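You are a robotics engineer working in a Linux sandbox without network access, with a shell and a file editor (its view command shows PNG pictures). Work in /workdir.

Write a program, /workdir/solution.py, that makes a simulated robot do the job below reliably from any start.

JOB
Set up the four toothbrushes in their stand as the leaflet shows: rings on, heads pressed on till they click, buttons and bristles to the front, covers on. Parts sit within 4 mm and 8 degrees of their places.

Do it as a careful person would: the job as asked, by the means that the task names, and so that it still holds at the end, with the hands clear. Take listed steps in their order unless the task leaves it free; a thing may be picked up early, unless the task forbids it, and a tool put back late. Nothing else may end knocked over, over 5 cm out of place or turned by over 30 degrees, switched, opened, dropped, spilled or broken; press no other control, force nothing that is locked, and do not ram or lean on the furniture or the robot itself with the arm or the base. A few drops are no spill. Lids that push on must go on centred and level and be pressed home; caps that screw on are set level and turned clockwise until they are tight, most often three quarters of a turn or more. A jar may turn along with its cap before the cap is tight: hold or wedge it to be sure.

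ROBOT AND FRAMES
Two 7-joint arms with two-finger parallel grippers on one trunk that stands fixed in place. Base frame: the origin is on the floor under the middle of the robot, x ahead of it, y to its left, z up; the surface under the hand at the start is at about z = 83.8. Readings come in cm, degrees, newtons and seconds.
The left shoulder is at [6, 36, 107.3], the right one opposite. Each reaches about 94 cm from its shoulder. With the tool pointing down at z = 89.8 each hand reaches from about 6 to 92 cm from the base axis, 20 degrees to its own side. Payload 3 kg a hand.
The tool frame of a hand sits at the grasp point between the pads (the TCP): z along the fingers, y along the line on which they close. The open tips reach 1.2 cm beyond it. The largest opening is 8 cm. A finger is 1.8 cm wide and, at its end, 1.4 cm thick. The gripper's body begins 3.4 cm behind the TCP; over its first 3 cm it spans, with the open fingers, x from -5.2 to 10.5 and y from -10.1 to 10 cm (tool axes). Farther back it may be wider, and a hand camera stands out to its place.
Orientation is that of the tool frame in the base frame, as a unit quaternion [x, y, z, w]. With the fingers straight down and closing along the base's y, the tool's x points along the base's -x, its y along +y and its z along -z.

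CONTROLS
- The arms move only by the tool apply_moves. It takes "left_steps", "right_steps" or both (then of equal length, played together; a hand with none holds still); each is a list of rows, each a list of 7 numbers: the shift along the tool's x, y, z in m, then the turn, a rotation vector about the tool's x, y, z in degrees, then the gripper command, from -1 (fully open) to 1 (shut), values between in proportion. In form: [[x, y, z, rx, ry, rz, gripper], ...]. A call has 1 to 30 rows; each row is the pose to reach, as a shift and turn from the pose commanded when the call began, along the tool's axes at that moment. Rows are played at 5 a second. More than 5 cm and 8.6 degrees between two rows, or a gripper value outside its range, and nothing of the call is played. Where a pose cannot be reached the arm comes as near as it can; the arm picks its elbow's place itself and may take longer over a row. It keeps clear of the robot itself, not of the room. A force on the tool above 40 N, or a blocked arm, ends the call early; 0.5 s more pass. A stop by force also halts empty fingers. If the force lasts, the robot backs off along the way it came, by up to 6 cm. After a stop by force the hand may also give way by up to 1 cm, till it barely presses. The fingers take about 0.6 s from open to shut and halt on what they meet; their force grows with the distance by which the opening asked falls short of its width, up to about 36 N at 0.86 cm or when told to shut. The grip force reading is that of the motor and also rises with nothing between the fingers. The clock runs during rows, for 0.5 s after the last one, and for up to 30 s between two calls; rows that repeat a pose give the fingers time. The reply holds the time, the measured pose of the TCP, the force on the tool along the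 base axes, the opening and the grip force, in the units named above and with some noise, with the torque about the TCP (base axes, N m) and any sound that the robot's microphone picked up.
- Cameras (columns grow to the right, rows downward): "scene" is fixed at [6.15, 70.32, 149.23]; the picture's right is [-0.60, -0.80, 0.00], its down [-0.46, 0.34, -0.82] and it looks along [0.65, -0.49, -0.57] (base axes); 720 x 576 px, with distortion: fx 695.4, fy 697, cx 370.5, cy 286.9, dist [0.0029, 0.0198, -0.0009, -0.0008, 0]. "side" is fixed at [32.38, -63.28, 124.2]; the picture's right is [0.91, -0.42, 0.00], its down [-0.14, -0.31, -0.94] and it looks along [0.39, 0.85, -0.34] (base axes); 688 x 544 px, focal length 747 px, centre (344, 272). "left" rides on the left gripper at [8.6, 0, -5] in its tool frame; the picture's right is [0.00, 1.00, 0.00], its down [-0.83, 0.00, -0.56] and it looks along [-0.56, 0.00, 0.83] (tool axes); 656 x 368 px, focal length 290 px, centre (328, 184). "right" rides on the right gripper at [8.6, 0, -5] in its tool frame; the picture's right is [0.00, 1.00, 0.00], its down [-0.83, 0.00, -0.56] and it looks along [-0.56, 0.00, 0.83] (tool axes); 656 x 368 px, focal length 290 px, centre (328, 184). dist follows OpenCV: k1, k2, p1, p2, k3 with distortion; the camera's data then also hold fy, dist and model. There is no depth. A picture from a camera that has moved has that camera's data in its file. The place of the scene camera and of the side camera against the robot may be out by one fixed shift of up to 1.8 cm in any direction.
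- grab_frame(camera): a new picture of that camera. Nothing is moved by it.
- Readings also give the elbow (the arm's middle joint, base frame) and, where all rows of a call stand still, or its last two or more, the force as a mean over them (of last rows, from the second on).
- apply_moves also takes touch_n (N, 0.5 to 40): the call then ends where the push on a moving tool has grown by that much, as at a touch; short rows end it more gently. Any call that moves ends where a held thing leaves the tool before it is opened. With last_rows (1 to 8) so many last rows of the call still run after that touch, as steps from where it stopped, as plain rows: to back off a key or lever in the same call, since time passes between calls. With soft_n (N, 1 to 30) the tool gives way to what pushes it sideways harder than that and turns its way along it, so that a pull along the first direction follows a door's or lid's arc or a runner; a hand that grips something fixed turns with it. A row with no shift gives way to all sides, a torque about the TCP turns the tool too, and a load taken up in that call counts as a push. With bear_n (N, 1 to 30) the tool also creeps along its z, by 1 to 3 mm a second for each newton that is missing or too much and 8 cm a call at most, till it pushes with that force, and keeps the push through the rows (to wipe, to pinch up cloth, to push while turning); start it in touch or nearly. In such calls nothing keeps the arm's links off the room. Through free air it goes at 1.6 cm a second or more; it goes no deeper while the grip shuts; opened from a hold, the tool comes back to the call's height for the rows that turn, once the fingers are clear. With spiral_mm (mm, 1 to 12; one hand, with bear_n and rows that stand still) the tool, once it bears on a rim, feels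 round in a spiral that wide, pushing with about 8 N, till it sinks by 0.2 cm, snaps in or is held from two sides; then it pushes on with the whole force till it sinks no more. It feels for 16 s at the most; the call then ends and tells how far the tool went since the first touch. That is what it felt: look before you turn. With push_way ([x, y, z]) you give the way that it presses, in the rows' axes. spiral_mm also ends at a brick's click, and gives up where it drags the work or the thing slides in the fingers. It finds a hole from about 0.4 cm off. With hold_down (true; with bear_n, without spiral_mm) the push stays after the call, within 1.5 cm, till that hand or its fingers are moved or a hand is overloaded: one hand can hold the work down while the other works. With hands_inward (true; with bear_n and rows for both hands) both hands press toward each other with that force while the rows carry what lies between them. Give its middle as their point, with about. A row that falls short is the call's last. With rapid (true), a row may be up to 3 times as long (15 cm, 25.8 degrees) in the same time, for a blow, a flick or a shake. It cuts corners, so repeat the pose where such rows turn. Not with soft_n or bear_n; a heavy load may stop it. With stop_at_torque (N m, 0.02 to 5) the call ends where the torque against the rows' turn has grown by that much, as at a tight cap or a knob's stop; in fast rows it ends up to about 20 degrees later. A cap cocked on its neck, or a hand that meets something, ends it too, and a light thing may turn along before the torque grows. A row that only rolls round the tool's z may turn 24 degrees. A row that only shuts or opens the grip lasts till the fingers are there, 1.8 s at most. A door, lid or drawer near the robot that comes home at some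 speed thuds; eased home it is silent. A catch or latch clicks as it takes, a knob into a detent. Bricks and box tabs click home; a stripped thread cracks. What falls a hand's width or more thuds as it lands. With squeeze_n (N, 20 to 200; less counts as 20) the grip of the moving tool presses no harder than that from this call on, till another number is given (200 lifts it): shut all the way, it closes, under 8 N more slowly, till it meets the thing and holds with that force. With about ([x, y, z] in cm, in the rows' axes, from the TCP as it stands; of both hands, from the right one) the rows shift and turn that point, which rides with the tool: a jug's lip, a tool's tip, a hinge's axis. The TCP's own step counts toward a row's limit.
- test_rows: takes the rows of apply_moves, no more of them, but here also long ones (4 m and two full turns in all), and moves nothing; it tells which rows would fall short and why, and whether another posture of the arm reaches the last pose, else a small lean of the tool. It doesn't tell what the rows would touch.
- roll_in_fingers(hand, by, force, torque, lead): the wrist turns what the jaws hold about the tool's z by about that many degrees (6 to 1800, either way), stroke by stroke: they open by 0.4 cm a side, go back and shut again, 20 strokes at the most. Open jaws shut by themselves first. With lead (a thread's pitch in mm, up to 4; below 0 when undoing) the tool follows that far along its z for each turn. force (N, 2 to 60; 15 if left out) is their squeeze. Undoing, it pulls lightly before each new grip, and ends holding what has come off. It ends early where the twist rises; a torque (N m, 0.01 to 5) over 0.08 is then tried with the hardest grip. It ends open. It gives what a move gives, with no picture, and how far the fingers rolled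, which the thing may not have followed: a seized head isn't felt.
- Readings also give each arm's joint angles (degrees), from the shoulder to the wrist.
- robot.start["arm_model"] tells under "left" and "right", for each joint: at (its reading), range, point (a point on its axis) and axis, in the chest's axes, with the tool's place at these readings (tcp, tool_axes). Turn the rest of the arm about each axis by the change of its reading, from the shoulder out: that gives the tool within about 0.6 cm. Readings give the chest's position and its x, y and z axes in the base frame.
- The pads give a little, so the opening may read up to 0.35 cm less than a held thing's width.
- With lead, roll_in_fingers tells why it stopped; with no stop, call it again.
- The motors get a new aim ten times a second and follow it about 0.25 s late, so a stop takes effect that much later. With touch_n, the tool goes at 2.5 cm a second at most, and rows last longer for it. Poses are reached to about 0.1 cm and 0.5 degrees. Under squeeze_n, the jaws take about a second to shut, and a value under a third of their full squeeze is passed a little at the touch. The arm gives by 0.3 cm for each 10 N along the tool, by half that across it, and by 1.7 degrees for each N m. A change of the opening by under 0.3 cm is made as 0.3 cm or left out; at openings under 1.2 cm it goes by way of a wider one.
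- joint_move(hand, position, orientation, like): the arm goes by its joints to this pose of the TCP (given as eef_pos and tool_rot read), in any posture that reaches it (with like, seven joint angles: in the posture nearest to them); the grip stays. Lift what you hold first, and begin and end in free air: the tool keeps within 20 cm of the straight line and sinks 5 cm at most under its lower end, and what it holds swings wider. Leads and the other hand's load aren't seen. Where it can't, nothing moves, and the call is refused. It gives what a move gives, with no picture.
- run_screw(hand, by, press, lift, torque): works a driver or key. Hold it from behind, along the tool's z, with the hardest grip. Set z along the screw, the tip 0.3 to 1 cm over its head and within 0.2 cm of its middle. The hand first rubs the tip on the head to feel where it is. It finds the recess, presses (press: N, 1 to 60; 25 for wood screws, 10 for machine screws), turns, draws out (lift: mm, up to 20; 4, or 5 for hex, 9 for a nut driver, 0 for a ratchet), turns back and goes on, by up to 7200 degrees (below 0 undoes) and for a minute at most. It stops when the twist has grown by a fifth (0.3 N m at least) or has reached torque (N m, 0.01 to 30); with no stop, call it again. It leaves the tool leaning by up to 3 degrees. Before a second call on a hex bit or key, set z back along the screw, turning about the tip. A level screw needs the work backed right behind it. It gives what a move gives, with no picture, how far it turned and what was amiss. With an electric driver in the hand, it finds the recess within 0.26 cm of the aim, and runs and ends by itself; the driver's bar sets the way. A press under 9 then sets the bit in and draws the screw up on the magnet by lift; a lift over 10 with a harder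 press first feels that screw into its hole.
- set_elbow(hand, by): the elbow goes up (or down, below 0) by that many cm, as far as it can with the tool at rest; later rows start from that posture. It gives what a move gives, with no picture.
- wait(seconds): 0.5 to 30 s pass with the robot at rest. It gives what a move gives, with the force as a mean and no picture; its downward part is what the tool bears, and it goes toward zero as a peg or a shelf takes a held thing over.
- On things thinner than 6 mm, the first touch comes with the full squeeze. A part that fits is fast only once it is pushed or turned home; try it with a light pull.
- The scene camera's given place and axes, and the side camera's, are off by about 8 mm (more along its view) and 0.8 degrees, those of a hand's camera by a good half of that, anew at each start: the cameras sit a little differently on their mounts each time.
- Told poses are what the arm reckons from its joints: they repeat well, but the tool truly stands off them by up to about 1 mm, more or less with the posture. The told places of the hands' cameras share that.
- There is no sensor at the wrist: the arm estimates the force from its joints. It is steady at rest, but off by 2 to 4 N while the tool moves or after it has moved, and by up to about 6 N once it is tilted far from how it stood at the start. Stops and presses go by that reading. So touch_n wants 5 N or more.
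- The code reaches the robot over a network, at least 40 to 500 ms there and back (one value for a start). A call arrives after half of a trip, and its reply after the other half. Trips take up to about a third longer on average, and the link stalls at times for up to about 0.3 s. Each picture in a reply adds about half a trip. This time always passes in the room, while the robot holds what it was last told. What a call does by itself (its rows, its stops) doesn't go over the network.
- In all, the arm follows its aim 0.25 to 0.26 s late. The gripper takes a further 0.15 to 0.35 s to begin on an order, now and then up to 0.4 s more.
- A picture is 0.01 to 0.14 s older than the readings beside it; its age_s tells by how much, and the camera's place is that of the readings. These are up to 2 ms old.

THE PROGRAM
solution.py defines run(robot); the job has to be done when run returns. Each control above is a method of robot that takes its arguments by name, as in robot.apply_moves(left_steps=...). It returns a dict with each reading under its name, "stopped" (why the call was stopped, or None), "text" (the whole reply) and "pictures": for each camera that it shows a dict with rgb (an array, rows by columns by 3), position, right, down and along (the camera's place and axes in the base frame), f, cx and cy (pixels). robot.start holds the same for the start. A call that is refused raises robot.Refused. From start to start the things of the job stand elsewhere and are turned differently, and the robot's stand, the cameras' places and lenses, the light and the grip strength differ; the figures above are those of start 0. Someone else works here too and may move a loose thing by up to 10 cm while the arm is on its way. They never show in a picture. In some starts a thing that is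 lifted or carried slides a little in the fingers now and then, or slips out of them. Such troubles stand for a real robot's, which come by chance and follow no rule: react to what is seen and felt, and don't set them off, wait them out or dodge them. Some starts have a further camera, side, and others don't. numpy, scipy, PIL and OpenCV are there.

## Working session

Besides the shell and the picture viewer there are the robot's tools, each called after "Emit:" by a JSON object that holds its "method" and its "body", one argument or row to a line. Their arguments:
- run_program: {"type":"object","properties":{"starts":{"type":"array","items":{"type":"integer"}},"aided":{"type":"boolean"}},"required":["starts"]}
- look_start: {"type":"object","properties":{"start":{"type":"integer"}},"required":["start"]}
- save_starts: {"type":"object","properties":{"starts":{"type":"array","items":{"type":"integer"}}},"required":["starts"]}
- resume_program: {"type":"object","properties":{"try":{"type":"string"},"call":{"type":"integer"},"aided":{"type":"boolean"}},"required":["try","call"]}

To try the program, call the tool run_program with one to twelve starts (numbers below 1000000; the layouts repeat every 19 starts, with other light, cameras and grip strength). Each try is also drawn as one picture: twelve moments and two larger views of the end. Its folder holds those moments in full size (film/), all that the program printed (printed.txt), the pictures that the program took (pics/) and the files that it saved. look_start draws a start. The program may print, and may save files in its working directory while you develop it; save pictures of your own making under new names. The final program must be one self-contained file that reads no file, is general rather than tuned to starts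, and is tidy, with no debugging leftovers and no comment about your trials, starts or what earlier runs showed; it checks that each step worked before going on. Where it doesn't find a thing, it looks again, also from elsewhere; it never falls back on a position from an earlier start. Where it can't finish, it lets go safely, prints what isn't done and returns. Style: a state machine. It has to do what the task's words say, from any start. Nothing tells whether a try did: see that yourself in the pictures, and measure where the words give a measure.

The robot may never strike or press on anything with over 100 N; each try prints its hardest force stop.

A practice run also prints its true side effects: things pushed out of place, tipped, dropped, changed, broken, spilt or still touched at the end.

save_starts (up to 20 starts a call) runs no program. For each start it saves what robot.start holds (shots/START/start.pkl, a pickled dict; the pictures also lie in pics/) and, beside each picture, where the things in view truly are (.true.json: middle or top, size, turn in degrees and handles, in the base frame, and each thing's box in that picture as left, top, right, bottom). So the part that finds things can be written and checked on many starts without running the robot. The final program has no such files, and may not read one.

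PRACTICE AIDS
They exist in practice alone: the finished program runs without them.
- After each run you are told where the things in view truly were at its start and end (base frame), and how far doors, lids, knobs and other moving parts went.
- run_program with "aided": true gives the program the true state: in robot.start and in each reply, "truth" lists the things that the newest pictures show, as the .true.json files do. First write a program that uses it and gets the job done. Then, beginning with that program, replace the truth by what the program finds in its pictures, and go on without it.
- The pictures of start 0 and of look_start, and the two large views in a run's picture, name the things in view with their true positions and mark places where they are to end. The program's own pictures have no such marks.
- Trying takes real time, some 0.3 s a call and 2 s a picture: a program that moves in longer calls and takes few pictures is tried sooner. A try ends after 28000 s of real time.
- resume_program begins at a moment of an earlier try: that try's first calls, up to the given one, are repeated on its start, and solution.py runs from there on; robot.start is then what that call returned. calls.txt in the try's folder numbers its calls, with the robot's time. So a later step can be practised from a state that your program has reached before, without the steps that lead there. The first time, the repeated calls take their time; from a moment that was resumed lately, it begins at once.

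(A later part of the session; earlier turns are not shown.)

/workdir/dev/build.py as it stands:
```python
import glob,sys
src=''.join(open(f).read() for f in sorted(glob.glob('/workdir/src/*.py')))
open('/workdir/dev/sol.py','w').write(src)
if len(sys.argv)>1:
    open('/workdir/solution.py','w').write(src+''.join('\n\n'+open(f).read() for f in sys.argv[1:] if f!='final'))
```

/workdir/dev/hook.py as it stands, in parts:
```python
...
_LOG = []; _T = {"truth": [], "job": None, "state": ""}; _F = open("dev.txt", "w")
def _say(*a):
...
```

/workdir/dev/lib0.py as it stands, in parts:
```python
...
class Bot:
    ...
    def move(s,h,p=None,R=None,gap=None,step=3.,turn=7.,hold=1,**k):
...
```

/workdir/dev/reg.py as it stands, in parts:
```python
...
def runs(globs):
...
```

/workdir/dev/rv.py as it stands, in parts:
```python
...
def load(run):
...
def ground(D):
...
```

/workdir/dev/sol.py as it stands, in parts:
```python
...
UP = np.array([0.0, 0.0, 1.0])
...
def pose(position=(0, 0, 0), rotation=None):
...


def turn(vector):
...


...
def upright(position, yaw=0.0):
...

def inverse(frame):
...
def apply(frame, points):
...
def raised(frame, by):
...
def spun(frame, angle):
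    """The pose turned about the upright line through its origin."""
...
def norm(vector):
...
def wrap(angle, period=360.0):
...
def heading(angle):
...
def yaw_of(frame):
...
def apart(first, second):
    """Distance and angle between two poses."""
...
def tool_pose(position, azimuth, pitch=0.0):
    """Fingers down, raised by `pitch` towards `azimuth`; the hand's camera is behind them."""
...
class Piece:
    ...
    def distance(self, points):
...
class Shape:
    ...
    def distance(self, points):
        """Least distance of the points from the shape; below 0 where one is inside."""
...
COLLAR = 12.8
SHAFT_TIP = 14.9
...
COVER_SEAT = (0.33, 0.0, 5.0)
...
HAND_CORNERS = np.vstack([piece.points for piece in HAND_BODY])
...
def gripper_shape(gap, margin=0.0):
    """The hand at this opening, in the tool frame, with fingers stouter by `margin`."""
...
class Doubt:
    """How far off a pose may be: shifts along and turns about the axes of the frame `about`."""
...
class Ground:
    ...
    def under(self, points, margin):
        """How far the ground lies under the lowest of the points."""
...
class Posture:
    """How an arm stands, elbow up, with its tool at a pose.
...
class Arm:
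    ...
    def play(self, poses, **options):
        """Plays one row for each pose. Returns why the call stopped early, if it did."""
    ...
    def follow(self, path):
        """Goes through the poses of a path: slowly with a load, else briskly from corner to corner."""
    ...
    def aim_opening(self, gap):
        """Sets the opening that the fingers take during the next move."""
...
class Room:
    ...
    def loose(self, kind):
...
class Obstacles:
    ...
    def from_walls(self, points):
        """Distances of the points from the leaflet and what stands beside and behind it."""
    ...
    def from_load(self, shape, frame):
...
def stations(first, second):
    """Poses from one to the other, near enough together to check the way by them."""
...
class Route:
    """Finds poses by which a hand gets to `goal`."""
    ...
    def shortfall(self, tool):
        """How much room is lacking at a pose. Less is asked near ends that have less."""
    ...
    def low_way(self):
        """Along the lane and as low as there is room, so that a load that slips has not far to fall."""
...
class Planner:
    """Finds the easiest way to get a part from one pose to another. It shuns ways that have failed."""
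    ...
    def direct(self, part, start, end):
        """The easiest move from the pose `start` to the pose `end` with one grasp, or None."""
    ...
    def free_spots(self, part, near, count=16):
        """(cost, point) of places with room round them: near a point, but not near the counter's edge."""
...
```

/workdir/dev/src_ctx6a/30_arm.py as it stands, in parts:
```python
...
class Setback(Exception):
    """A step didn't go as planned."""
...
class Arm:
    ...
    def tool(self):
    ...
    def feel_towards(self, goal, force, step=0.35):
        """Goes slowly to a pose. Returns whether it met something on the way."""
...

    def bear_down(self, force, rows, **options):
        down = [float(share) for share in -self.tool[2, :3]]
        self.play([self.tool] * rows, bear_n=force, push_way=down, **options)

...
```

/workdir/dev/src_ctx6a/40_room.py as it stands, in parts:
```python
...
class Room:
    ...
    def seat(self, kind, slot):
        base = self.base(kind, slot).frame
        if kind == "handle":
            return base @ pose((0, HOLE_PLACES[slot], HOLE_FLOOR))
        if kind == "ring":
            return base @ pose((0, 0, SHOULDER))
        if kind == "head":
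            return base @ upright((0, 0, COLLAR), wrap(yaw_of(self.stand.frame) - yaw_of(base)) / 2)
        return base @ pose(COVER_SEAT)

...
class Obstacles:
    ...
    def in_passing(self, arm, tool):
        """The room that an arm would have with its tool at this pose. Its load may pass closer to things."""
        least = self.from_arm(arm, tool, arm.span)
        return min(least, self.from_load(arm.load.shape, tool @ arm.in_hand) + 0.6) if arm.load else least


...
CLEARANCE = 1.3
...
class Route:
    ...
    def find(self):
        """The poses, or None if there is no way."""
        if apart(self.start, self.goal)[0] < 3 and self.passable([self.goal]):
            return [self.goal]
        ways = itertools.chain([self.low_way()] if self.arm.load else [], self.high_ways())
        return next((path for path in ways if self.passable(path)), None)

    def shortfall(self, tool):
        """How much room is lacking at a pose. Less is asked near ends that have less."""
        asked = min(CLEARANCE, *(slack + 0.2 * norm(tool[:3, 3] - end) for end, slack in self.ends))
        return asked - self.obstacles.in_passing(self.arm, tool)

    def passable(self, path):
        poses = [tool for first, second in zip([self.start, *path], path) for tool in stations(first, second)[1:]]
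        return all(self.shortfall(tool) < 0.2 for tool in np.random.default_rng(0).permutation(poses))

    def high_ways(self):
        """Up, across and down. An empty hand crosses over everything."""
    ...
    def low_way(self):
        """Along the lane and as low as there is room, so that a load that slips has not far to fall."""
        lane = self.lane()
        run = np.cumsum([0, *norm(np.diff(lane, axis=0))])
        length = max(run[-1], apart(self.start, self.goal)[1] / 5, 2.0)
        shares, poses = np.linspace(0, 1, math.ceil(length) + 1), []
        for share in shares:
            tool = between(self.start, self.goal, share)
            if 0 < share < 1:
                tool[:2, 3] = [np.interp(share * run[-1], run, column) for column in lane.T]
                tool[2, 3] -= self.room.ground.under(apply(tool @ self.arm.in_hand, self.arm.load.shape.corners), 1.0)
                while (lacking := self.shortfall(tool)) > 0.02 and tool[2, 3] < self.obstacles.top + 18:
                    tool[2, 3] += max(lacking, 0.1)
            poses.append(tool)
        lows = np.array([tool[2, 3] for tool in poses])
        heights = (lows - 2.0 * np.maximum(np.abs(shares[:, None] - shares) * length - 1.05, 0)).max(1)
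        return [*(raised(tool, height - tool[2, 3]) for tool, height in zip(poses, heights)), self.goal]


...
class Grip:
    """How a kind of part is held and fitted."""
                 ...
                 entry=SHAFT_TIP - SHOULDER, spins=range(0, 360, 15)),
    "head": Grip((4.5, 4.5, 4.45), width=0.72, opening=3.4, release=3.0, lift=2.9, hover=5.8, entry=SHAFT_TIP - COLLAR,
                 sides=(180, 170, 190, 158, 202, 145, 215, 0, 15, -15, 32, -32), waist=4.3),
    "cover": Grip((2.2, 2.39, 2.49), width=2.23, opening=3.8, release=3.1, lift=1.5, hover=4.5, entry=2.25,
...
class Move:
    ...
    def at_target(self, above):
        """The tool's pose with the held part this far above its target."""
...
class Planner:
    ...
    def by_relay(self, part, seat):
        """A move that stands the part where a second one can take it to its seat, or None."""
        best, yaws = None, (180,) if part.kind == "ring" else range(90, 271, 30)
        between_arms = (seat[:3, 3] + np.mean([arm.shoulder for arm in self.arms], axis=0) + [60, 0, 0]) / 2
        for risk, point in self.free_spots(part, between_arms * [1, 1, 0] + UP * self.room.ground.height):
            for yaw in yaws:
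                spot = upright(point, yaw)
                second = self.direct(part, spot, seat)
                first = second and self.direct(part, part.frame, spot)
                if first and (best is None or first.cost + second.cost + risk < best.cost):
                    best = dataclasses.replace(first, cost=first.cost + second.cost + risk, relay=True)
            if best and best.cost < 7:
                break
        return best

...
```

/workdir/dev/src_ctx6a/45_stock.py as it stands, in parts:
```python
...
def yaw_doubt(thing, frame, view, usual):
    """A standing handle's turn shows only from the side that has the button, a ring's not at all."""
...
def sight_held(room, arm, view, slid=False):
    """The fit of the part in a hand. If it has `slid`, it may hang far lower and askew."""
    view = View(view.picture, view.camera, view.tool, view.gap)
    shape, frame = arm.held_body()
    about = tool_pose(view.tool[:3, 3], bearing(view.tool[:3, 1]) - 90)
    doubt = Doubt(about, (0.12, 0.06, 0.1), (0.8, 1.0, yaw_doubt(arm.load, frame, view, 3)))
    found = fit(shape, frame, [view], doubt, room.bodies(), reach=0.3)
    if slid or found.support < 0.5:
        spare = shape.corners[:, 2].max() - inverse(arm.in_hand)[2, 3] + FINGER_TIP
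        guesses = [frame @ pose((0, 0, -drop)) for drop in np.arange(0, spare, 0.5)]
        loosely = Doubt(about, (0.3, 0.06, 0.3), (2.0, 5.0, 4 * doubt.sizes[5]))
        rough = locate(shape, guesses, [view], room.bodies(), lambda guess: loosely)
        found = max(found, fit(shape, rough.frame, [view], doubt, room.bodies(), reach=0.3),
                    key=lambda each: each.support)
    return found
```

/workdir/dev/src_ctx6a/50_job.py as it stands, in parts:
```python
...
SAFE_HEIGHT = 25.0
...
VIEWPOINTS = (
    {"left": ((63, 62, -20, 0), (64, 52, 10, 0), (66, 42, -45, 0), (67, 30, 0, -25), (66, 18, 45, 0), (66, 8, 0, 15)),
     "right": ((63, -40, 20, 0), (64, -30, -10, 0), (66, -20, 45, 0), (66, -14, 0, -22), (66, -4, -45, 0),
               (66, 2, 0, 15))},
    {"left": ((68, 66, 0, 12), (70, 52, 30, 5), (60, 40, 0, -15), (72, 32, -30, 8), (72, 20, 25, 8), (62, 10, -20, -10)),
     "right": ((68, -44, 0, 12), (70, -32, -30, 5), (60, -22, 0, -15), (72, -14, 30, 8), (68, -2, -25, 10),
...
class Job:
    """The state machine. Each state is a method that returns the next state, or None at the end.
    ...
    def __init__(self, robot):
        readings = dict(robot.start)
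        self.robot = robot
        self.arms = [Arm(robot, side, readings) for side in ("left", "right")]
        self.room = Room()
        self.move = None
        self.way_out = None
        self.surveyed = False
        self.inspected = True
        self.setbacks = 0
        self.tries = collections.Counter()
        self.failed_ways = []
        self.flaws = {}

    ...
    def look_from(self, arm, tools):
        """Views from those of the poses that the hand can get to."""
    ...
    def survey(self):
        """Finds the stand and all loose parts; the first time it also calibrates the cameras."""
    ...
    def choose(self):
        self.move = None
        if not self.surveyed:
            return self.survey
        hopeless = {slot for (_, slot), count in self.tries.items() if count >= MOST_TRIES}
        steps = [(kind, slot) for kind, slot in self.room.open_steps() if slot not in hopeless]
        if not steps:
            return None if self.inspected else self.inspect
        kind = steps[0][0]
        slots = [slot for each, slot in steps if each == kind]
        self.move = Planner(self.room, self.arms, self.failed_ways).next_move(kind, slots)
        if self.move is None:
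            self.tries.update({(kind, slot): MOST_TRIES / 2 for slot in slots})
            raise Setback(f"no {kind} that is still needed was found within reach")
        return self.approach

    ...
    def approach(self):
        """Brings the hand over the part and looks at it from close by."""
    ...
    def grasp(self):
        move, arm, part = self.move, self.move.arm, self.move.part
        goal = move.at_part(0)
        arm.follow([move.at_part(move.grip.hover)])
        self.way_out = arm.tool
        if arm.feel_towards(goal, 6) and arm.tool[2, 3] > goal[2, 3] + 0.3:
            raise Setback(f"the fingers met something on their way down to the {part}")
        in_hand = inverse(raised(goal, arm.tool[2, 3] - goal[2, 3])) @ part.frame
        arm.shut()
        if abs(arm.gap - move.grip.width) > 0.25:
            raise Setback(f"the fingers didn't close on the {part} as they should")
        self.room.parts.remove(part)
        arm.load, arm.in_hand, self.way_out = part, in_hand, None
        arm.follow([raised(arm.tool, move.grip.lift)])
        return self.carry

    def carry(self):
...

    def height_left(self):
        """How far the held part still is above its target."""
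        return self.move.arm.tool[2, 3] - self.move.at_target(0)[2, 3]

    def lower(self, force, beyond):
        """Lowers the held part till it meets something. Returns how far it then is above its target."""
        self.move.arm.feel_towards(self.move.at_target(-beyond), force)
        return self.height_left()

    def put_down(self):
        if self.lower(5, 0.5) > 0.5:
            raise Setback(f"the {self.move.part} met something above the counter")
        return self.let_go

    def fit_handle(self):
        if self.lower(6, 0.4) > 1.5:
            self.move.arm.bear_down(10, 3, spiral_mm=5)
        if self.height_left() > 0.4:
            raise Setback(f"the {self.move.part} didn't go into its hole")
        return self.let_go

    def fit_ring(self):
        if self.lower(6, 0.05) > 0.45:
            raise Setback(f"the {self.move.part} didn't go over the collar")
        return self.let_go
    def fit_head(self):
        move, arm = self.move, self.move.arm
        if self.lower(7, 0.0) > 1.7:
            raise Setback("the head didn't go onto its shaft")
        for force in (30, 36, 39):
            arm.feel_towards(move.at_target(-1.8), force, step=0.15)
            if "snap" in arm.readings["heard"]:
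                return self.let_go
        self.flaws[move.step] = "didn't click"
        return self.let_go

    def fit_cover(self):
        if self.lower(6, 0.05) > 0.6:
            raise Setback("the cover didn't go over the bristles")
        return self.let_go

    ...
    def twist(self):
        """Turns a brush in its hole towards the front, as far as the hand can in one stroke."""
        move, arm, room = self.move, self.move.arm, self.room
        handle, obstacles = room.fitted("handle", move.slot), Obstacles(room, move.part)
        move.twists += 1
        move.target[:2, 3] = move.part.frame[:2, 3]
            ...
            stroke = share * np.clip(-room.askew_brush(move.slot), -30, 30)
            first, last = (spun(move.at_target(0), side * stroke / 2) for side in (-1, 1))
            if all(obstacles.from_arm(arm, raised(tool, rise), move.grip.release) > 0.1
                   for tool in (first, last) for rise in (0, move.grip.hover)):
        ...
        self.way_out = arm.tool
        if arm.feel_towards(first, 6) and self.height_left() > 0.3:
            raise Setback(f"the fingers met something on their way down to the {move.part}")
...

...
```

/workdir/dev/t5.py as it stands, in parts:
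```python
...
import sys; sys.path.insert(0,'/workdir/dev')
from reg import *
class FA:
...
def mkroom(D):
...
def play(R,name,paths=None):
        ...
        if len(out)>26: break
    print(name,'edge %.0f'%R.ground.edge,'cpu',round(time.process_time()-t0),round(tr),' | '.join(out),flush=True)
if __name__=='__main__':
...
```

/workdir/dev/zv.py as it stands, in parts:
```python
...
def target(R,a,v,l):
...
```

```bash
cd /workdir && python3 - <<'E'
def sub(p,*pairs):
    s=open(p).read()
    for a,b in pairs:
        assert s.count(a)==1,(p,a,s.count(a))
        s=s.replace(a,b)
    open(p,'w').write(s)
open('dev/ed.py','w').write('''def sub(p,*pairs):
    p='/workdir/'+p; s=open(p).read()
    for a,b in pairs:
        assert s.count(a)==1,(p,a,s.count(a))
        s=s.replace(a,b)
    open(p,'w').write(s)
''')
sub('src/40_room.py',
('''    "head": Grip((4.5, 4.5, 4.45), width=0.72, opening=3.4, release=3.0, lift=2.9, hover=5.8, entry=SHAFT_TIP - COLLAR,
                 sides=(180, 170, 190, 158, 202, 145, 215, 0, 15, -15, 32, -32), waist=4.3),''',
'''    # A head's neck has eight sides. The fingers take it by two flats, where it can't turn.
    "head": Grip((4.6, 4.6, 4.6), width=0.7, opening=3.4, release=3.0, lift=2.9, hover=5.7,
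                 entry=SHAFT_TIP - COLLAR, sides=(157.5, 202.5, 22.5, -22.5), waist=4.3),'''),
('''        if kind == "head":
            return base @ upright((0, 0, COLLAR), wrap(yaw_of(self.stand.frame) - yaw_of(base)) / 2)
        return base @ pose(COVER_SEAT)''',
'''        to_front = wrap(yaw_of(self.stand.frame) - yaw_of(base))
        return base @ upright((0, 0, COLLAR) if kind == "head" else COVER_SEAT, to_front / 2)'''),
("if best and best.cost < 7:","if best and best.cost < 9:"))
sub('src/45_stock.py',
('''    doubt = Doubt(about, (0.12, 0.06, 0.1), (0.8, 1.0, yaw_doubt(arm.load, frame, view, 3)))
''','''    flat_sided = arm.load.kind in ("head", "cover") and not slid
    doubt = Doubt(about, (0.12, 0.06, 0.1), (0.8, 1.0, 0.2 if flat_sided else yaw_doubt(arm.load, frame, view, 3)))
'''),
("(2.0, 5.0, 4 * doubt.sizes[5])","(2.0, 3.0, 4 * doubt.sizes[5])"))
sub('src/30_arm.py',
('''    def bear_down(self''','''    def lower_to(self, goal, force, slack):
        """Feels its way down to a pose. Returns whether it got within `slack` of it.

        The force reading is unsteady, so a first stop on the way is tried again a little harder.
        """
        for push in (force, force + 3):
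            self.feel_towards(goal, push)
            if self.tool[2, 3] < goal[2, 3] + slack:
                return True
        return False

    def bear_down(self'''))
sub('src/50_job.py',
('''        if arm.feel_towards(goal, 6) and arm.tool[2, 3] > goal[2, 3] + 0.3:''','''        if not arm.lower_to(goal, 6, 0.3):'''),
('''    def height_left(self):
        """How far the held part still is above its target."""
        return self.move.arm.tool[2, 3] - self.move.at_target(0)[2, 3]

    def lower(self, force, beyond):
        """Lowers the held part till it meets something. Returns how far it then is above its target."""
        self.move.arm.feel_towards(self.move.at_target(-beyond), force)
        return self.height_left()

    def put_down(self):
        if self.lower(5, 0.5) > 0.5:
            raise Setback(f"the {self.move.part} met something above the counter")
        return self.let_go

    def fit_handle(self):
        if self.lower(6, 0.4) > 1.5:
            self.move.arm.bear_down(10, 3, spiral_mm=5)
        if self.height_left() > 0.4:
            raise Setback(f"the {self.move.part} didn't go into its hole")
        return self.let_go

    def fit_ring(self):
        if self.lower(6, 0.05) > 0.45:
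''','''    def lower(self, force, beyond, slack):
        """Lowers the held part till it meets something. Returns whether that is within `slack` of its target."""
        return self.move.arm.lower_to(self.move.at_target(-beyond), force, beyond + slack)

    def put_down(self):
        if not self.lower(5, 0.5, 0.5):
            raise Setback(f"the {self.move.part} met something above the counter")
        return self.let_go

    def fit_handle(self):
        if not self.lower(6, 0.4, 0.4):
            self.move.arm.bear_down(10, 3, spiral_mm=5)
        if self.move.arm.tool[2, 3] > self.move.at_target(0.4)[2, 3]:
            raise Setback(f"the {self.move.part} didn't go into its hole")
        return self.let_go

    def fit_ring(self):
        if not self.lower(6, 0.05, 0.45):
'''),
("        if self.lower(7, 0.0) > 1.7:","        if not self.lower(7, 0.0, 1.7):"),
("        if self.lower(6, 0.05) > 0.6:","        if not self.lower(6, 0.05, 0.6):"),
('''            first, last = (spun(move.at_target(0), side * stroke / 2) for side in (-1, 1))
''','''            lead = wrap(yaw_of(move.part.frame) - yaw_of(move.target)) if move.part.kind == "head" else -stroke / 2
            first, last = spun(move.at_target(0), lead), spun(move.at_target(0), lead + stroke)
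'''),
('''        if arm.feel_towards(first, 6) and self.height_left() > 0.3:''','''        if not arm.lower_to(first, 6, 0.3):'''))
E
python3 dev/build.py; export OMP_NUM_THREADS=1
sed -i "s/    print(name,'edge/    out=[o for o in out if o[:2] in os.environ.get('K','ha ri he co') or 'NONE' in o or '!' in o or 'R' in o[:3]]\n    print(name,'edge/; s/^from reg import \*/from reg import *\nimport os/" dev/t5.py
(K=he python3 dev/t5.py 015 021 020_start13 020_start18 > /tmp/o1 2>&1 &); K=he timeout 560 python3 dev/t5.py 016_start3 016_start4 016_start5 016_start6 016_start8 016_start10 016_start11 016_start12 > /tmp/o2 2>&1; sleep 20; cat /tmp/o1 /tmp/o2
```

```text
015_start0 edge 56 cpu 32 17 he1l -22/10 c5 n38 z0.5/7.7/16.6 | he2l 22/25 c5 n38 z0.5/5.4/16.6 | he0l 22/0 c4 n55 z1.1/10.7/16.6 | he3r 22/25 c3 n43 z0.5/4.6/16.6
015_start1 edge 60 cpu 44 16 heR[71.  7.]r 22/10 c5 n25 z0.8/2.9/3.7 HIGH | heR[72. -1.]r -22/0 c4 n23 z0.5/2.3/6.0 | he2r 22/25 c4 n36 z0.5/3.0/16.6 | he3r 22/25 c4 n38 z0.5/2.9/16.6 | he1l -22/20 c3 n25 z3.0/16.6/16.6 HIGH | heR[71.  7.]r -22/30 c6 n7 z0.8/1.6/2.8 HIGH | he0l -22/10 c3 n22 z3.1/16.2/16.6 HIGH
015_start9 edge 60 cpu 25 13 he3r -22/35 c8 n24 z2.9/11.5/16.6 | he2r -22/30 c5 n39 z0.5/6.6/16.6 | he1r -22/25 c3 n32 z0.5/3.5/16.6 | he0r -22/10 c3 n47 z0.5/2.9/16.6
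021_start14 edge 65 cpu 122 9 heR[74.  9.]r 22/10 c9 n31 z0.5/1.9/4.8 | heR[79.  1.]r -22/20 c6 n22 z0.5/0.6/2.9 | he3r 22/35 c8 n40 z1.4/8.9/16.6 | he0l -22/20 c3 n42 z0.5/2.8/16.6 | heR[78. -3.]r 22/30 c10 n9 z0.8/1.2/2.9 | he1l 22/10 c6 n54 z0.5/9.0/16.6 | head NONE
021_start16 edge 60 cpu 32 13 heR[68. 12.]r -22/10 c7 n47 z0.5/4.6/8.9 | he1r 22/30 c4 n45 z2.9/9.2/16.6 | he2r 22/25 c3 n23 z3.1/11.8/16.6 | he3r 22/10 c3 n32 z0.5/6.4/16.6 | he0l -22/10 c3 n22 z3.1/16.3/18.6 HIGH
021_start2 edge 65 cpu 64 8 heR[76.  4.]r 22/10 c8 n9 z0.5/1.1/3.0 | heR[75. 12.]r 22/25 c8 n39 z0.5/1.1/3.2 | heR[78. -1.]r 22/25 c7 n10 z0.5/0.8/2.9 | he3r 22/35 c9 n30 z2.7/4.6/16.6 | he1l -22/20 c4 n39 z0.5/3.3/16.6 | he0l -22/10 c3 n25 z3.0/16.6/16.6 HIGH | head NONE
016_start3 edge 56 cpu 28 17 he1r 22/30 c5 n47 z1.7/8.2/16.6 | he2r 22/25 c3 n51 z0.5/3.5/16.6 | he0l -22/25 c4 n45 z2.9/9.3/16.6 | he3r 22/20 c3 n36 z0.5/3.2/16.6
016_start4 edge 60 cpu 41 15 he0r 22/30 c4 n51 z2.8/7.3/16.6 | he2r 22/10 c4 n35 z3.0/8.1/16.6 | heR[67. -1.]r -22/10 c8 n35 z0.7/3.9/12.8 | he1l -22/0 c4 n26 z3.0/16.6/16.6 HIGH | he3r 22/20 c3 n37 z3.0/15.8/16.6 HIGH
    [79.593  9.571 92.111] -28.841615848699263 stretch 65.9629619091473 roll -10.067563317787517 True clear 0.9477062706373123 3.1850417632955317
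    [ 73.387  34.591 105.   ] -3.9201874062876527 stretch 57.61811659828709 roll -3.0342422900968415 True clear 1.4000000000000115 16.07985399495339
016_start5 edge 60 cpu 38 23 he3l 22/30 c6 n37 z0.5/2.9/16.6 | he2l -22/25 c4 n39 z3.0/15.8/16.6 HIGH | he1l -22/25 c3 n37 z0.5/4.6/17.7 | he0l -22/10 c4!carry
016_start6 edge 65 cpu 38 17 heR[72. 13.]r -22/30 c8 n43 z0.5/3.6/10.1 | he1r 22/30 c6 n40 z0.5/8.6/16.6 | he0l -22/20 c4 n27 z3.0/16.6/16.6 HIGH | he2r 22/30 c4 n28 z0.6/9.4/16.6 | he3r 22/25 c3 n36 z0.5/4.9/16.6 | coR[71. 11.]r 0/20 c3 n30 z0.8/2.3/2.3 HIGH
016_start8 edge 60 cpu 29 17 he0l 22/10 c5 n36 z1.1/5.1/16.6 | he1r 22/30 c5 n48 z2.3/5.3/16.6 | he2r 22/30 c4 n32 z0.5/2.9/16.6 | he3r 22/25 c4 n37 z0.5/2.9/16.6
016_start10 edge 60 cpu 71 15 he1r 22/35 c9 n42 z2.0/9.9/16.6 | heR[71.  9.]r 22/10 c6 n39 z0.5/1.3/7.1 | he2r 22/30 c4 n36 z0.5/2.9/16.6 | he3r 22/25 c3 n15 z3.0/11.1/16.6 | he0l -22/20 c3 n22 z2.5/7.5/16.6
016_start11 edge 60 cpu 40 20 heR[74.  8.]r 22/20 c4 n21 z0.3/0.5/2.9 | he2l -22/10 c4 n43 z0.5/4.8/16.6 | he1l -22/30 c3 n52 z1.1/9.2/16.6 | he3l 22/10 c3 n19 z3.1/11.9/16.6 | heR[74.  8.]r 22/30 c7 n12 z0.8/1.7/2.9 HIGH | he0l -22/10 c3 n38 z3.0/16.7/17.4 HIGH
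016_start12 edge 60 cpu 36 16 heR[71. 10.]r 22/20 c4 n28 z0.5/0.5/2.9 | heR[75.  4.]r -22/10 c7 n11 z0.5/0.8/2.9 | he3l 22/30 c5 n47 z0.5/2.6/16.6 | he0l -22/10 c4 n47 z0.5/2.8/16.6 | he1l 22/10 c4 n21 z1.9/10.3/16.6 | he2l 22/0 c4 n21 z2.9/13.2/16.6
```

```bash
cd /workdir && cat > /tmp/e.py <<'E'
import sys; sys.path.insert(0,'/workdir/dev')
from t5 import *
import sol
of=Route.find
def find(self):
    r=of(self)
    if self.arm.load and (r is None or len(r)<5):
        path=self.low_way(); O=self.obstacles; a=self.arm
        print('LOW FAILED',a.load,a.side,self.start[:3,3],self.goal[:3,3],self.ends,len(path), 'direct' if r and len(r)==1 else '')
        k=0
        for f,s in zip([self.start,*path],path):
            for t in stations(f,s)[1:]:
                if self.shortfall(t)>=.2 and k<4:
                    k+=1; P=Posture(a.shoulder,t); hand=gripper_shape(round(a.span,1)); c=apply(t,hand.corners)
                    print('    ',t[:3,3],'short %.2f'%self.shortfall(t),'poss',P.possible,'str %.1f'%P.stretch,'hand %.2f'%hand.distance(apply(inverse(t),O.points)),'arm %.1f'%P.distance(O.points[::12]),'wall %.1f'%O.from_walls(c).min(),'gr %.2f %.2f'%(O.room.ground.under(c,.4),O.room.ground.under(apply(t,HAND_CORNERS),2.5)),'load %.2f'%O.from_load(a.load.shape,t@a.in_hand))
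    return r
Route.find=find
for name,D in runs(sys.argv[1:]): play(mkroom(D),name)
E
export OMP_NUM_THREADS=1; (K=xx python3 /tmp/e.py 016_start5 016_start6 > /tmp/o1 2>&1 &) ; K=xx python3 /tmp/e.py 015_start1 016_start4 > /tmp/o2 2>&1; sleep 5; cat /tmp/o1 /tmp/o2 | cut -c1-220
```

```text
LOW FAILED red ring left [67.343 46.158 87.806] [ 74.98   29.851 101.7  ] [(array([67.343, 46.158, 87.806]), np.float64(0.44090744002768845)), (array([ 74.98 ,  29.851, 101.7  ]), np.float64(0.642838403585364))] 26 
     [67.343 46.158 91.911] short 0.26 poss True str 53.7 hand 1.00 arm 12.7 wall 15.7 gr 6.10 10.74 load 6.21
     [67.343 46.158 92.937] short 0.23 poss True str 53.8 hand 1.07 arm 13.5 wall 17.5 gr 7.13 11.77 load 7.23
LOW FAILED head left [78.154 -3.529 92.123] [ 76.573  25.112 105.   ] [(array([78.154, -3.529, 92.123]), np.float64(0.8090790787404086)), (array([ 76.573,  25.112, 105.   ]), 0.8099999999999999)] 36 
     [74.     2.362 92.943] short 0.20 poss True str 59.4 hand 1.10 arm 9.8 wall 9.5 gr 6.87 7.99 load 2.14
     [72.074 17.964 98.882] short 0.38 poss True str 52.1 hand 0.92 arm 13.1 wall 17.4 gr 13.61 14.74 load 10.68
     [72.082 18.296 98.249] short 0.44 poss True str 51.9 hand 0.86 arm 12.7 wall 17.1 gr 12.98 14.11 load 10.05
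     [72.09  18.628 97.616] short 0.22 poss True str 51.8 hand 1.08 arm 12.3 wall 16.8 gr 12.35 13.48 load 9.41
LOW FAILED head left [79.593  9.571 92.111] [ 73.387  34.591 105.   ] [(array([79.593,  9.571, 92.111]), np.float64(0.5633943894461185)), (array([ 73.387,  34.591, 105.   ]), 0.8099999999999999)] 34 
     [79.593  9.571 94.275] short 0.31 poss True str 66.1 hand 0.69 arm 4.8 wall 6.7 gr 8.33 12.13 load 5.27
     [79.593  9.571 95.358] short 0.27 poss True str 66.2 hand 0.94 arm 5.7 wall 6.7 gr 9.41 13.21 load 6.35
    [79.593  9.571 92.111] -28.841615848699263 stretch 65.9629619091473 roll -10.067563317787517 True clear 0.9477062706373123 3.1850417632955317
    [ 73.387  34.591 105.   ] -3.9201874062876527 stretch 57.61811659828709 roll -3.0342422900968415 True clear 1.4000000000000115 16.07985399495339
016_start5 edge 60 cpu 38 25 he0l -22/10 c4!carry
LOW FAILED head left [72.  13.  91.3] [ 79.719  14.258 105.   ] [(array([72. , 13. , 91.3]), np.float64(0.33505470941139004)), (array([ 79.719,  14.258, 105.   ]), 0.8099999999999999)] 13 
     [72.    13.    97.262] short 0.37 poss True str 55.7 hand 0.93 arm 11.4 wall 21.1 gr 12.03 14.08 load 9.06
     [72.    13.    98.455] short 0.59 poss True str 55.8 hand 0.71 arm 12.3 wall 21.7 gr 13.22 15.28 load 10.25
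     [72.211 13.115 99.003] short 0.66 poss True str 56.0 hand 0.64 arm 12.6 wall 21.8 gr 13.77 15.82 load 10.80
     [72.422 13.231 99.551] short 0.28 poss True str 56.1 hand 1.02 arm 13.0 wall 21.9 gr 14.32 16.37 load 11.35
LOW FAILED cover right [ 73.41  -10.044  88.501] [71.    11.    87.023] [(array([ 73.41 , -10.044,  88.501]), 0.8099999999999999), (array([71.   , 11.   , 87.023]), np.float64(0.4612635674663934))] 27 
     [67.022 -0.442 98.607] short 0.31 poss True str 56.0 hand 0.99 arm 12.9 wall 23.5 gr 13.37 15.42 load 12.58
     [67.028 -0.121 99.192] short 0.28 poss True str 56.2 hand 1.02 arm 13.2 wall 23.9 gr 13.96 16.00 load 13.17
     [68.783  6.019 98.673] short 0.40 poss True str 60.8 hand 0.90 arm 12.0 wall 24.3 gr 13.44 15.49 load 12.65
     [68.916  6.312 99.316] short 0.53 poss True str 61.2 hand 0.77 arm 12.5 wall 24.5 gr 14.08 16.13 load 13.29
LOW FAILED cover left [71.    11.    87.723] [ 79.412  14.379 107.973] [(array([71.   , 11.   , 87.723]), np.float64(0.47290084448716196)), (array([ 79.412,  14.379, 107.973]), 0.8099999999999999)] 12 
     [71.    11.    90.926] short 0.27 poss True str 54.7 hand 0.84 arm 7.5 wall 19.0 gr 5.69 7.75 load 2.26
     [71.    11.    91.994] short 0.41 poss True str 54.7 hand 0.89 arm 8.0 wall 19.0 gr 6.76 8.81 load 2.43
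     [71.    11.    93.061] short 0.34 poss True str 54.7 hand 0.96 arm 8.6 wall 19.0 gr 7.83 9.88 load 7.04
     [71.    11.    96.264] short 0.45 poss True str 55.0 hand 0.85 arm 10.5 wall 19.0 gr 11.03 13.08 load 10.24
016_start6 edge 65 cpu 42 21 heR[72. 13.]r -22/30 c8 n43 z0.5/3.6/10.1 | coR[71. 11.]r 0/20 c3 n30 z0.8/2.3/2.3 HIGH
LOW FAILED head right [ 78.808 -11.567  92.097] [71.   7.  89.2] [(array([ 78.808, -11.567,  92.097]), np.float64(0.8096575147580236)), (array([71. ,  7. , 89.2]), np.float64(0.5217020558356712))] 25 
     [71.     7.    92.319] short 0.29 poss True str 65.8 hand 0.85 arm 11.4 wall 13.7 gr 7.18 11.02 load 2.71
LOW FAILED head left [72.  -1.  91.3] [ 77.688   9.7   105.   ] [(array([72. , -1. , 91.3]), 0.8099999999999999), (array([ 77.688,   9.7  , 105.   ]), 0.8099999999999999)] 15 
     [73.129  2.11  98.994] short 0.30 poss True str 61.3 hand 1.00 arm 12.7 wall 16.2 gr 13.76 15.81 load 10.79
     [ 75.388   7.29  105.566] short 0.39 poss True str 61.8 hand 0.91 arm 17.2 wall 17.1 gr 20.33 22.39 load 2.09
LOW FAILED head right [71.   7.  91.3] [71.   7.  89.2] [(array([71. ,  7. , 91.3]), np.float64(0.4445241692212123)), (array([71. ,  7. , 89.2]), 0.8099999999999999)] 9 direct
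LOW FAILED head left [71.   7.  91.3] [ 76.617  14.584 105.   ] [(array([71. ,  7. , 91.3]), np.float64(0.7261437258937353)), (array([ 76.617,  14.584, 105.   ]), 0.8099999999999999)] 13 
     [71.061  8.376 99.821] short 0.21 poss True str 60.0 hand 1.09 arm 12.5 wall 18.3 gr 14.68 18.19 load 11.62
015_start1 edge 60 cpu 43 18 heR[71.  7.]r 22/10 c5 n25 z0.8/2.9/3.7 HIGH | heR[72. -1.]r -22/0 c4 n23 z0.5/2.3/6.0 | heR[71.  7.]r -22/30 c6 n7 z0.8/1.6/2.8 HIGH
LOW FAILED head left [67.  -1.  91.3] [ 72.487   9.183 105.   ] [(array([67. , -1. , 91.3]), np.float64(0.11223956743724742)), (array([ 72.487,   9.183, 105.   ]), 0.8099999999999999)] 15 
     [67.   -1.   94.73] short 0.32 poss True str 63.1 hand 0.48 arm 7.2 wall 18.4 gr 9.73 13.53 load 6.53
     [67.    -1.    95.873] short 0.49 poss True str 63.3 hand 0.54 arm 8.2 wall 18.5 gr 10.87 14.67 load 7.67
     [67.    -1.    97.017] short 0.72 poss True str 63.5 hand 0.54 arm 9.2 wall 20.4 gr 12.02 15.82 load 8.82
     [67.   -1.   98.16] short 0.76 poss True str 63.7 hand 0.54 arm 10.2 wall 20.9 gr 13.16 16.96 load 9.96
LOW FAILED head right [ 78.494 -30.976  92.098] [ 73.811  -0.729 105.   ] [(array([ 78.494, -30.976,  92.098]), np.float64(0.809721773978853)), (array([ 73.811,  -0.729, 105.   ]), 0.8099999999999999)] 34 
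     [75.451 -6.894 98.374] short 0.37 poss True str 60.4 hand 0.93 arm 13.7 wall 13.7 gr 12.34 14.39 load 9.37
     [75.243 -6.444 99.371] short 0.48 poss True str 60.5 hand 0.82 arm 14.1 wall 14.4 gr 13.34 15.39 load 10.37
     [ 75.003  -6.006 100.316] short 0.25 poss True str 60.6 hand 1.05 arm 14.6 wall 15.1 gr 14.28 16.33 load 11.32
016_start4 edge 60 cpu 40 15 heR[67. -1.]r -22/10 c8 n35 z0.7/3.9/12.8
```

```bash
cd /workdir && python3 - <<'E'
import sys; sys.path.insert(0,'dev')
from ed import sub
sub('src/40_room.py',
('''self.from_load(arm.load.shape, tool @ arm.in_hand) + 0.6) if arm.load else least''','''2 * self.from_load(arm.load.shape, tool @ arm.in_hand)) if arm.load else least'''),
('''        if apart(self.start, self.goal)[0] < 3 and self.passable([self.goal]):
            return [self.goal]
        ways = itertools.chain([self.low_way()] if self.arm.load else [], self.high_ways())
        return next((path for path in ways if self.passable(path)), None)

    def shortfall(self, tool):
        """How much room is lacking at a pose. Less is asked near ends that have less."""
        asked = min(CLEARANCE, *(slack + 0.2 * norm(tool[:3, 3] - end) for end, slack in self.ends))
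        return asked - self.obstacles.in_passing(self.arm, tool)

    def passable(self, path):
        poses = [tool for first, second in zip([self.start, *path], path) for tool in stations(first, second)[1:]]
        return all(self.shortfall(tool) < 0.2 for tool in np.random.default_rng(0).permutation(poses))
''','''        if apart(self.start, self.goal)[0] < 3 and self.passable([self.goal], 0.6):
            return [self.goal]
        low = [self.low_way()] if self.arm.load else []
        for ways, share in ((low, 0.55), (self.high_ways(), 0.85), (low, 0.3), (self.high_ways(), 0.3)):
            for path in ways:
                if self.passable(path, share):
                    return path
        return None

    def shortfall(self, tool, share=1.0):
        """How much is lacking at a pose of a share of the clearance. Less is asked near ends that have less."""
        asked = min(CLEARANCE, *(slack + 0.2 * norm(tool[:3, 3] - end) for end, slack in self.ends))
        return min(asked, share * asked) - self.obstacles.in_passing(self.arm, tool)

    def passable(self, path, share):
        poses = [tool for first, second in zip([self.start, *path], path) for tool in stations(first, second)[1:]]
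        return all(self.shortfall(tool, share) < 0 for tool in np.random.default_rng(0).permutation(poses))
'''),
("tool[2, 3] += max(lacking, 0.1)","tool[2, 3] += max(lacking / 2, 0.1)"),
("sides=(157.5, 202.5, 22.5, -22.5), waist","sides=tuple(np.arange(22.5, 360, 45)), waist"))
E
python3 dev/build.py; export OMP_NUM_THREADS=1; sed -i 's/self.shortfall(t)>=.2/self.shortfall(t,.55)>=0/' /tmp/e.py
(K=he python3 dev/t5.py 015 021 020_start13 020_start18 > /tmp/o1 2>&1 &); K=he timeout 560 python3 dev/t5.py 016_start3 016_start4 016_start5 016_start6 016_start8 016_start10 016_start11 016_start12 > /tmp/o2 2>&1; sleep 40; cat /tmp/o1 /tmp/o2 | sed 's/ n[0-9]* z[0-9./]*//g'
```

```text
015_start0 edge 56 cpu 40 25 he1l -22/10 c5 | he2l 22/25 c5 | he0l 22/0 c4 | he3r 22/25 c3
015_start1 edge 60 cpu 60 22 heR[71.  7.]r 22/10 c5 | heR[72. -1.]r -22/0 c4 | he2r 22/25 c4 | he3r 22/25 c4 | he1l -22/20 c3 | heR[71.  7.]r -22/30 c6 HIGH | he0l -22/10 c3
015_start9 edge 60 cpu 29 17 he3r -22/35 c8 | he2r -68/25 c5 | he1r -22/30 c5 | he0r -22/10 c3
021_start14 edge 65 cpu 169 21 heR[74.  9.]r 22/10 c9 | heR[79.  1.]r -22/20 c6 | he3r 22/35 c8 | he0l -22/20 c3 | heR[78. -3.]r 22/30 c10 | he1l 22/10 c6 | heR[74.  8.]l -22/10 c9 HIGH | he2l -68/20 c6 | coR[74.  7.]r 0/20 c3
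021_start16 edge 60 cpu 52 22 heR[68. 12.]r -22/10 c7 | he1r 22/30 c4 | he2r 22/25 c3 | he3r 22/10 c3 | he0l -22/10 c3
016_start3 edge 56 cpu 35 24 he1r 22/30 c5 | he2r 22/25 c3 | he0l -22/25 c4 | he3r 22/20 c3
016_start4 edge 60 cpu 33 20 he0r 22/30 c4 | he2r 22/10 c4 | he1r 68/25 c8 | he3r -22/0 c5
016_start5 edge 60 cpu 40 27 he3l 22/30 c6 | he2l -22/25 c4 | he1l -22/25 c3 | he0l -22/10 c4
016_start6 edge 65 cpu 50 26 heR[72. 13.]r -22/30 c8 | he1r 22/30 c6 | he0l -22/20 c4 HIGH | he2r 22/30 c4 | he3r 22/25 c3 | coR[71. 11.]r 0/20 c3
016_start8 edge 60 cpu 37 24 he1r 22/30 c5 | he0l -68/10 c6 | he2r 22/30 c4 | he3r 22/25 c4
016_start10 edge 60 cpu 44 22 heR[71.  9.]r 68/20 c8 | he1l -68/30 c6 | he0l 68/10 c5 | he2r 22/30 c4 | he3r 22/25 c3
016_start11 edge 60 cpu 42 29 he0l -68/30 c7 | he1l 22/30 c4 | he2l -22/0 c4 | he3l -68/10 c5
016_start12 edge 60 cpu 44 25 heR[72. 10.]r 22/20 c6 | he2l -68/10 c7 | he1l -22/30 c6 | he3l 22/25 c4 | he0l 22/0 c3
```

```bash
cd /workdir && python3 - <<'E'
import sys; sys.path.insert(0,'dev')
from ed import sub
sub('src/50_job.py',
('''        self.move = None
        if not self.surveyed:
            return self.survey
''','''        begun, self.move = self.move and self.move.relay and self.move.step, None
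        if not self.surveyed:
            return self.survey
'''),
('''        slots = [slot for each, slot in steps if each == kind]
''','''        slots = [begun[1]] if begun in steps else [slot for each, slot in steps if each == kind]
'''))
E
cat > dev/drop1.py <<'E'
# dev: drop covers/heads/rings on purpose and photograph them
def _run(robot):
    job = Job(robot); _T["job"] = job; job.survey(); room = job.room
    rng = np.random.default_rng(int(abs(room.stand.frame[1, 3]) * 100)); spots = []
    for kind, n in (("cover", 4), ("head", 2)):
        for part in sorted(room.loose(kind), key=lambda p: -p.frame[1, 3])[:n]:
            try:
                P = Planner(room, job.arms, [])
                cands = [p for _, p in P.free_spots(part, room.stand.frame[:3, 3] + [-6, -10, 0], 40) if all(norm(p - s) > 7 for s in spots) and p[0] > room.ground.edge + 4]
                for pt in cands:
                    m = P.direct(part, part.frame, upright(pt + UP * rng.uniform(7, 19), rng.uniform(150, 210)))
                    if m: break
                spots.append(pt); m.relay = True; job.move = m
                job.approach(); job.grasp(); job.carry(); a = m.arm; a.load = None; a.aim_opening(3.5)
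                d = heading(rng.uniform(0, 360)) * 0.6; tw = rng.normal(size=3); tw *= 5 / norm(tw)
                a.play([pose(a.tool[:3, 3] + d * k, turn(tw * k) @ a.tool[:3, :3]) for k in range(1, 5)])
                a.follow([raised(a.tool, 2)])
            except Setback as e:
                _say("skip", e)
    job.move = None; views = []; _T["state"] = "survey"
    for vp in VIEWPOINTS:
        for arm in job.arms:
            views += job.look_from(arm, [tool_pose((x, y, room.ground.height + SAFE_HEIGHT), az, p) for x, y, az, p in vp[arm.side]])
    T = {}
    for l in _LOG[-len(views):]:
        for t in l["truth"]: T[t["name"] + str(np.round(t["centre"]))] = t
    _T["state"] = "close"; arm = job.arms[1]
    for t in T.values():
        _say("TRUE", t["name"], t["centre"], t["yaw"], t["tilt"])
    for t in T.values():
        if "cover" in t["name"] and t["centre"][2] > 80:
            list(job.look_from(arm, [tool_pose(np.array(t["centre"]) + UP * h, az, p) for az, p, h in ((0, 10, 8), (60, 15, 8), (-70, 0, 8), (20, -30, 8))]))
E
python3 dev/build.py dev/hook.py dev/drop1.py
```

```text
(no output)
```

Emit:
{"method": "run_program", "body": {
  "starts": [0,3,8],
  "aided": true
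}}

```text
start 0: the program crashed; ended at 184 s after 69 calls; force stops 0; side effects: none; picture: runs/022_start0/film.png
truly, at the start (base frame, cm): toothbrush stand middle [68.2, 21.4, 85.6], turned -124.0 degrees; teal toothbrush handle middle [74.4, 46.4, 92.0], turned -89.0 degrees; yellow marker ring middle [65.3, 52.8, 85.0], turned -89.0 degrees; blue brush cover middle [66.3, 1.3, 85.8], turned -91.0 degrees; black toothbrush handle middle [74.1, 59.6, 92.0], turned -89.0 degrees; red marker ring middle [65.5, 39.6, 85.0], turned -89.0 degrees; blue brush cover middle [66.2, -5.3, 85.8], turned -91.0 degrees; pink toothbrush handle middle [74.5, 39.8, 92.0], turned -89.0 degrees; green marker ring middle [65.1, 59.4, 85.0], turned -89.0 degrees; blue brush cover middle [65.0, -13.8, 85.8], turned 74.0 degrees; purple toothbrush handle middle [74.2, 53.0, 92.0], turned -89.0 degrees; orange marker ring middle [65.4, 46.2, 85.0], turned -89.0 degrees; blue brush cover middle [66.1, -18.5, 85.8], turned -91.0 degrees; white brush head middle [75.2, 1.2, 88.2], turned -91.0 degrees; white brush head middle [75.2, -5.5, 88.2], turned -51.0 degrees; white brush head middle [75.1, -12.0, 88.2], turned -121.0 degrees
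truly, at the end (base frame, cm): toothbrush stand middle [68.2, 21.4, 85.6], turned -124.0 degrees; teal toothbrush handle middle [74.4, 46.4, 92.0], turned -89.0 degrees; yellow marker ring middle [65.3, 52.8, 85.0], turned -89.0 degrees; blue brush cover middle [71.0, 0.4, 85.8], turned 153.0 degrees; black toothbrush handle middle [74.1, 59.6, 92.0], turned -89.0 degrees; red marker ring middle [65.5, 39.6, 85.0], turned -89.0 degrees; blue brush cover middle [72.6, 3.2, 85.7], turned 5.0 degrees; pink toothbrush handle middle [74.5, 39.8, 92.0], turned -89.0 degrees; green marker ring middle [65.1, 59.4, 85.0], turned -89.0 degrees; blue brush cover middle [70.0, -3.5, 85.7], turned -150.0 degrees; purple toothbrush handle middle [74.2, 53.0, 92.0], turned -89.0 degrees; orange marker ring middle [65.4, 46.2, 85.0], turned -89.0 degrees; blue brush cover middle [75.0, 6.5, 85.3], turned 64.0 degrees; white brush head middle [75.2, 1.2, 88.2], turned -91.0 degrees; white brush head middle [75.2, -5.5, 88.2], turned -51.0 degrees; white brush head middle [75.1, -12.0, 88.2], turned -121.0 degrees
Traceback (most recent call last):
  File "solution.py", line 2287, in run
    _run(_Robot(robot))
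    ~~~~^^^^^^^^^^^^^^^
  File "solution.py", line 2318, in _run
    views += job.look_from(arm, [tool_pose((x, y, room.ground.height + SAFE_HEIGHT), az, p) for x, y, az, p in vp[arm.side]])
  File "solution.py", line 1878, in look_from
    self.make_way_for(arm)
    ~~~~~~~~~~~~~~~~~^^^^^
  File "solution.py", line 1858, in make_way_for
    self.park(other)
    ~~~~~~~~~^^^^^^^
  File "solution.py", line 1851, in park
    self.travel(arm, goal)
    ~~~~~~~~~~~^^^^^^^^^^^
  File "solution.py", line 1843, in travel
    raise Setback(f"there is no clear way for the {arm.side} hand")
<run_path>.Setback: there is no clear way for the left hand

start 3: the program ran to its end; ended at 344 s after 144 calls; force stops 0; side effects: none; picture: runs/022_start3/film.png
truly, at the start (base frame, cm): toothbrush stand middle [72.8, 11.8, 85.6], turned -101.0 degrees; teal toothbrush handle middle [72.0, 38.1, 92.0], turned -97.0 degrees; yellow marker ring middle [63.8, 45.8, 85.0], turned -97.0 degrees; blue brush cover middle [66.0, -7.7, 85.8], turned -96.0 degrees; black toothbrush handle middle [73.6, 51.2, 92.0], turned -97.0 degrees; red marker ring middle [62.2, 32.7, 85.0], turned -97.0 degrees; blue brush cover middle [65.2, -14.2, 85.8], turned -96.0 degrees; pink toothbrush handle middle [71.2, 31.6, 92.0], turned -97.0 degrees; green marker ring middle [64.6, 52.3, 85.0], turned -97.0 degrees; blue brush cover middle [64.5, -20.8, 85.8], turned -96.0 degrees; purple toothbrush handle middle [72.8, 44.7, 92.0], turned -97.0 degrees; orange marker ring middle [61.5, 37.7, 85.0], turned 27.0 degrees; blue brush cover middle [61.9, -26.8, 85.8], turned -92.0 degrees; white brush head middle [74.8, -8.7, 88.2], turned -96.0 degrees; white brush head middle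 [74.1, -15.3, 88.2], turned -56.0 degrees; white brush head middle [73.4, -21.8, 88.2], turned -126.0 degrees
truly, at the end (base frame, cm):

start 8: the program ran to its end; ended at 428 s after 170 calls; force stops 0; side effects: none; picture: runs/022_start8/film.png
truly, at the start (base frame, cm): toothbrush stand middle [73.4, 16.2, 85.6], turned -69.0 degrees; teal toothbrush handle middle [77.0, 39.7, 92.0], turned -95.0 degrees; yellow marker ring middle [68.7, 47.1, 85.0], turned -95.0 degrees; blue brush cover middle [68.3, -3.1, 85.8], turned -86.0 degrees; black toothbrush handle middle [78.2, 52.8, 92.0], turned -95.0 degrees; red marker ring middle [67.4, 34.0, 85.0], turned -95.0 degrees; blue brush cover middle [68.7, -9.7, 85.8], turned -86.0 degrees; pink toothbrush handle middle [76.4, 33.1, 92.0], turned -95.0 degrees; green marker ring middle [69.3, 53.7, 85.0], turned -95.0 degrees; blue brush cover middle [69.2, -16.3, 85.8], turned -86.0 degrees; purple toothbrush handle middle [77.6, 46.2, 92.0], turned -95.0 degrees; orange marker ring middle [68.0, 40.5, 85.0], turned -95.0 degrees; blue brush cover middle [69.7, -22.9, 85.8], turned -86.0 degrees; white brush head middle [77.2, -2.5, 88.2], turned -86.0 degrees; white brush head middle [77.7, -9.1, 88.2], turned -46.0 degrees; white brush head middle [78.1, -15.6, 88.2], turned -116.0 degrees
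truly, at the end (base frame, cm): toothbrush stand middle [73.4, 16.2, 85.6], turned -69.0 degrees; teal toothbrush handle middle [77.0, 39.7, 92.0], turned -95.0 degrees; yellow marker ring middle [68.7, 47.1, 85.0], turned -95.0 degrees; blue brush cover middle [65.4, 6.8, 84.9], turned 153.0 degrees; black toothbrush handle middle [78.2, 52.8, 92.0], turned -95.0 degrees; red marker ring middle [67.4, 34.0, 85.0], turned -95.0 degrees; blue brush cover middle [65.1, 11.6, 84.9], turned -157.0 degrees; pink toothbrush handle middle [76.4, 33.1, 92.0], turned -95.0 degrees; green marker ring middle [69.3, 53.7, 85.0], turned -95.0 degrees; blue brush cover middle [67.8, 4.4, 84.9], turned 96.0 degrees; purple toothbrush handle middle [77.6, 46.2, 92.0], turned -95.0 degrees; orange marker ring middle [68.0, 40.5, 85.0], turned -95.0 degrees; blue brush cover middle [69.1, -6.4, 85.8], turned 173.0 degrees; white brush head middle [82.3, 28.1, 84.7], turned -81.0 degrees; white brush head middle [71.6, -20.9, 85.5], turned 174.0 degrees; white brush head middle [78.1, -15.6, 88.2], turned -116.0 degrees
```

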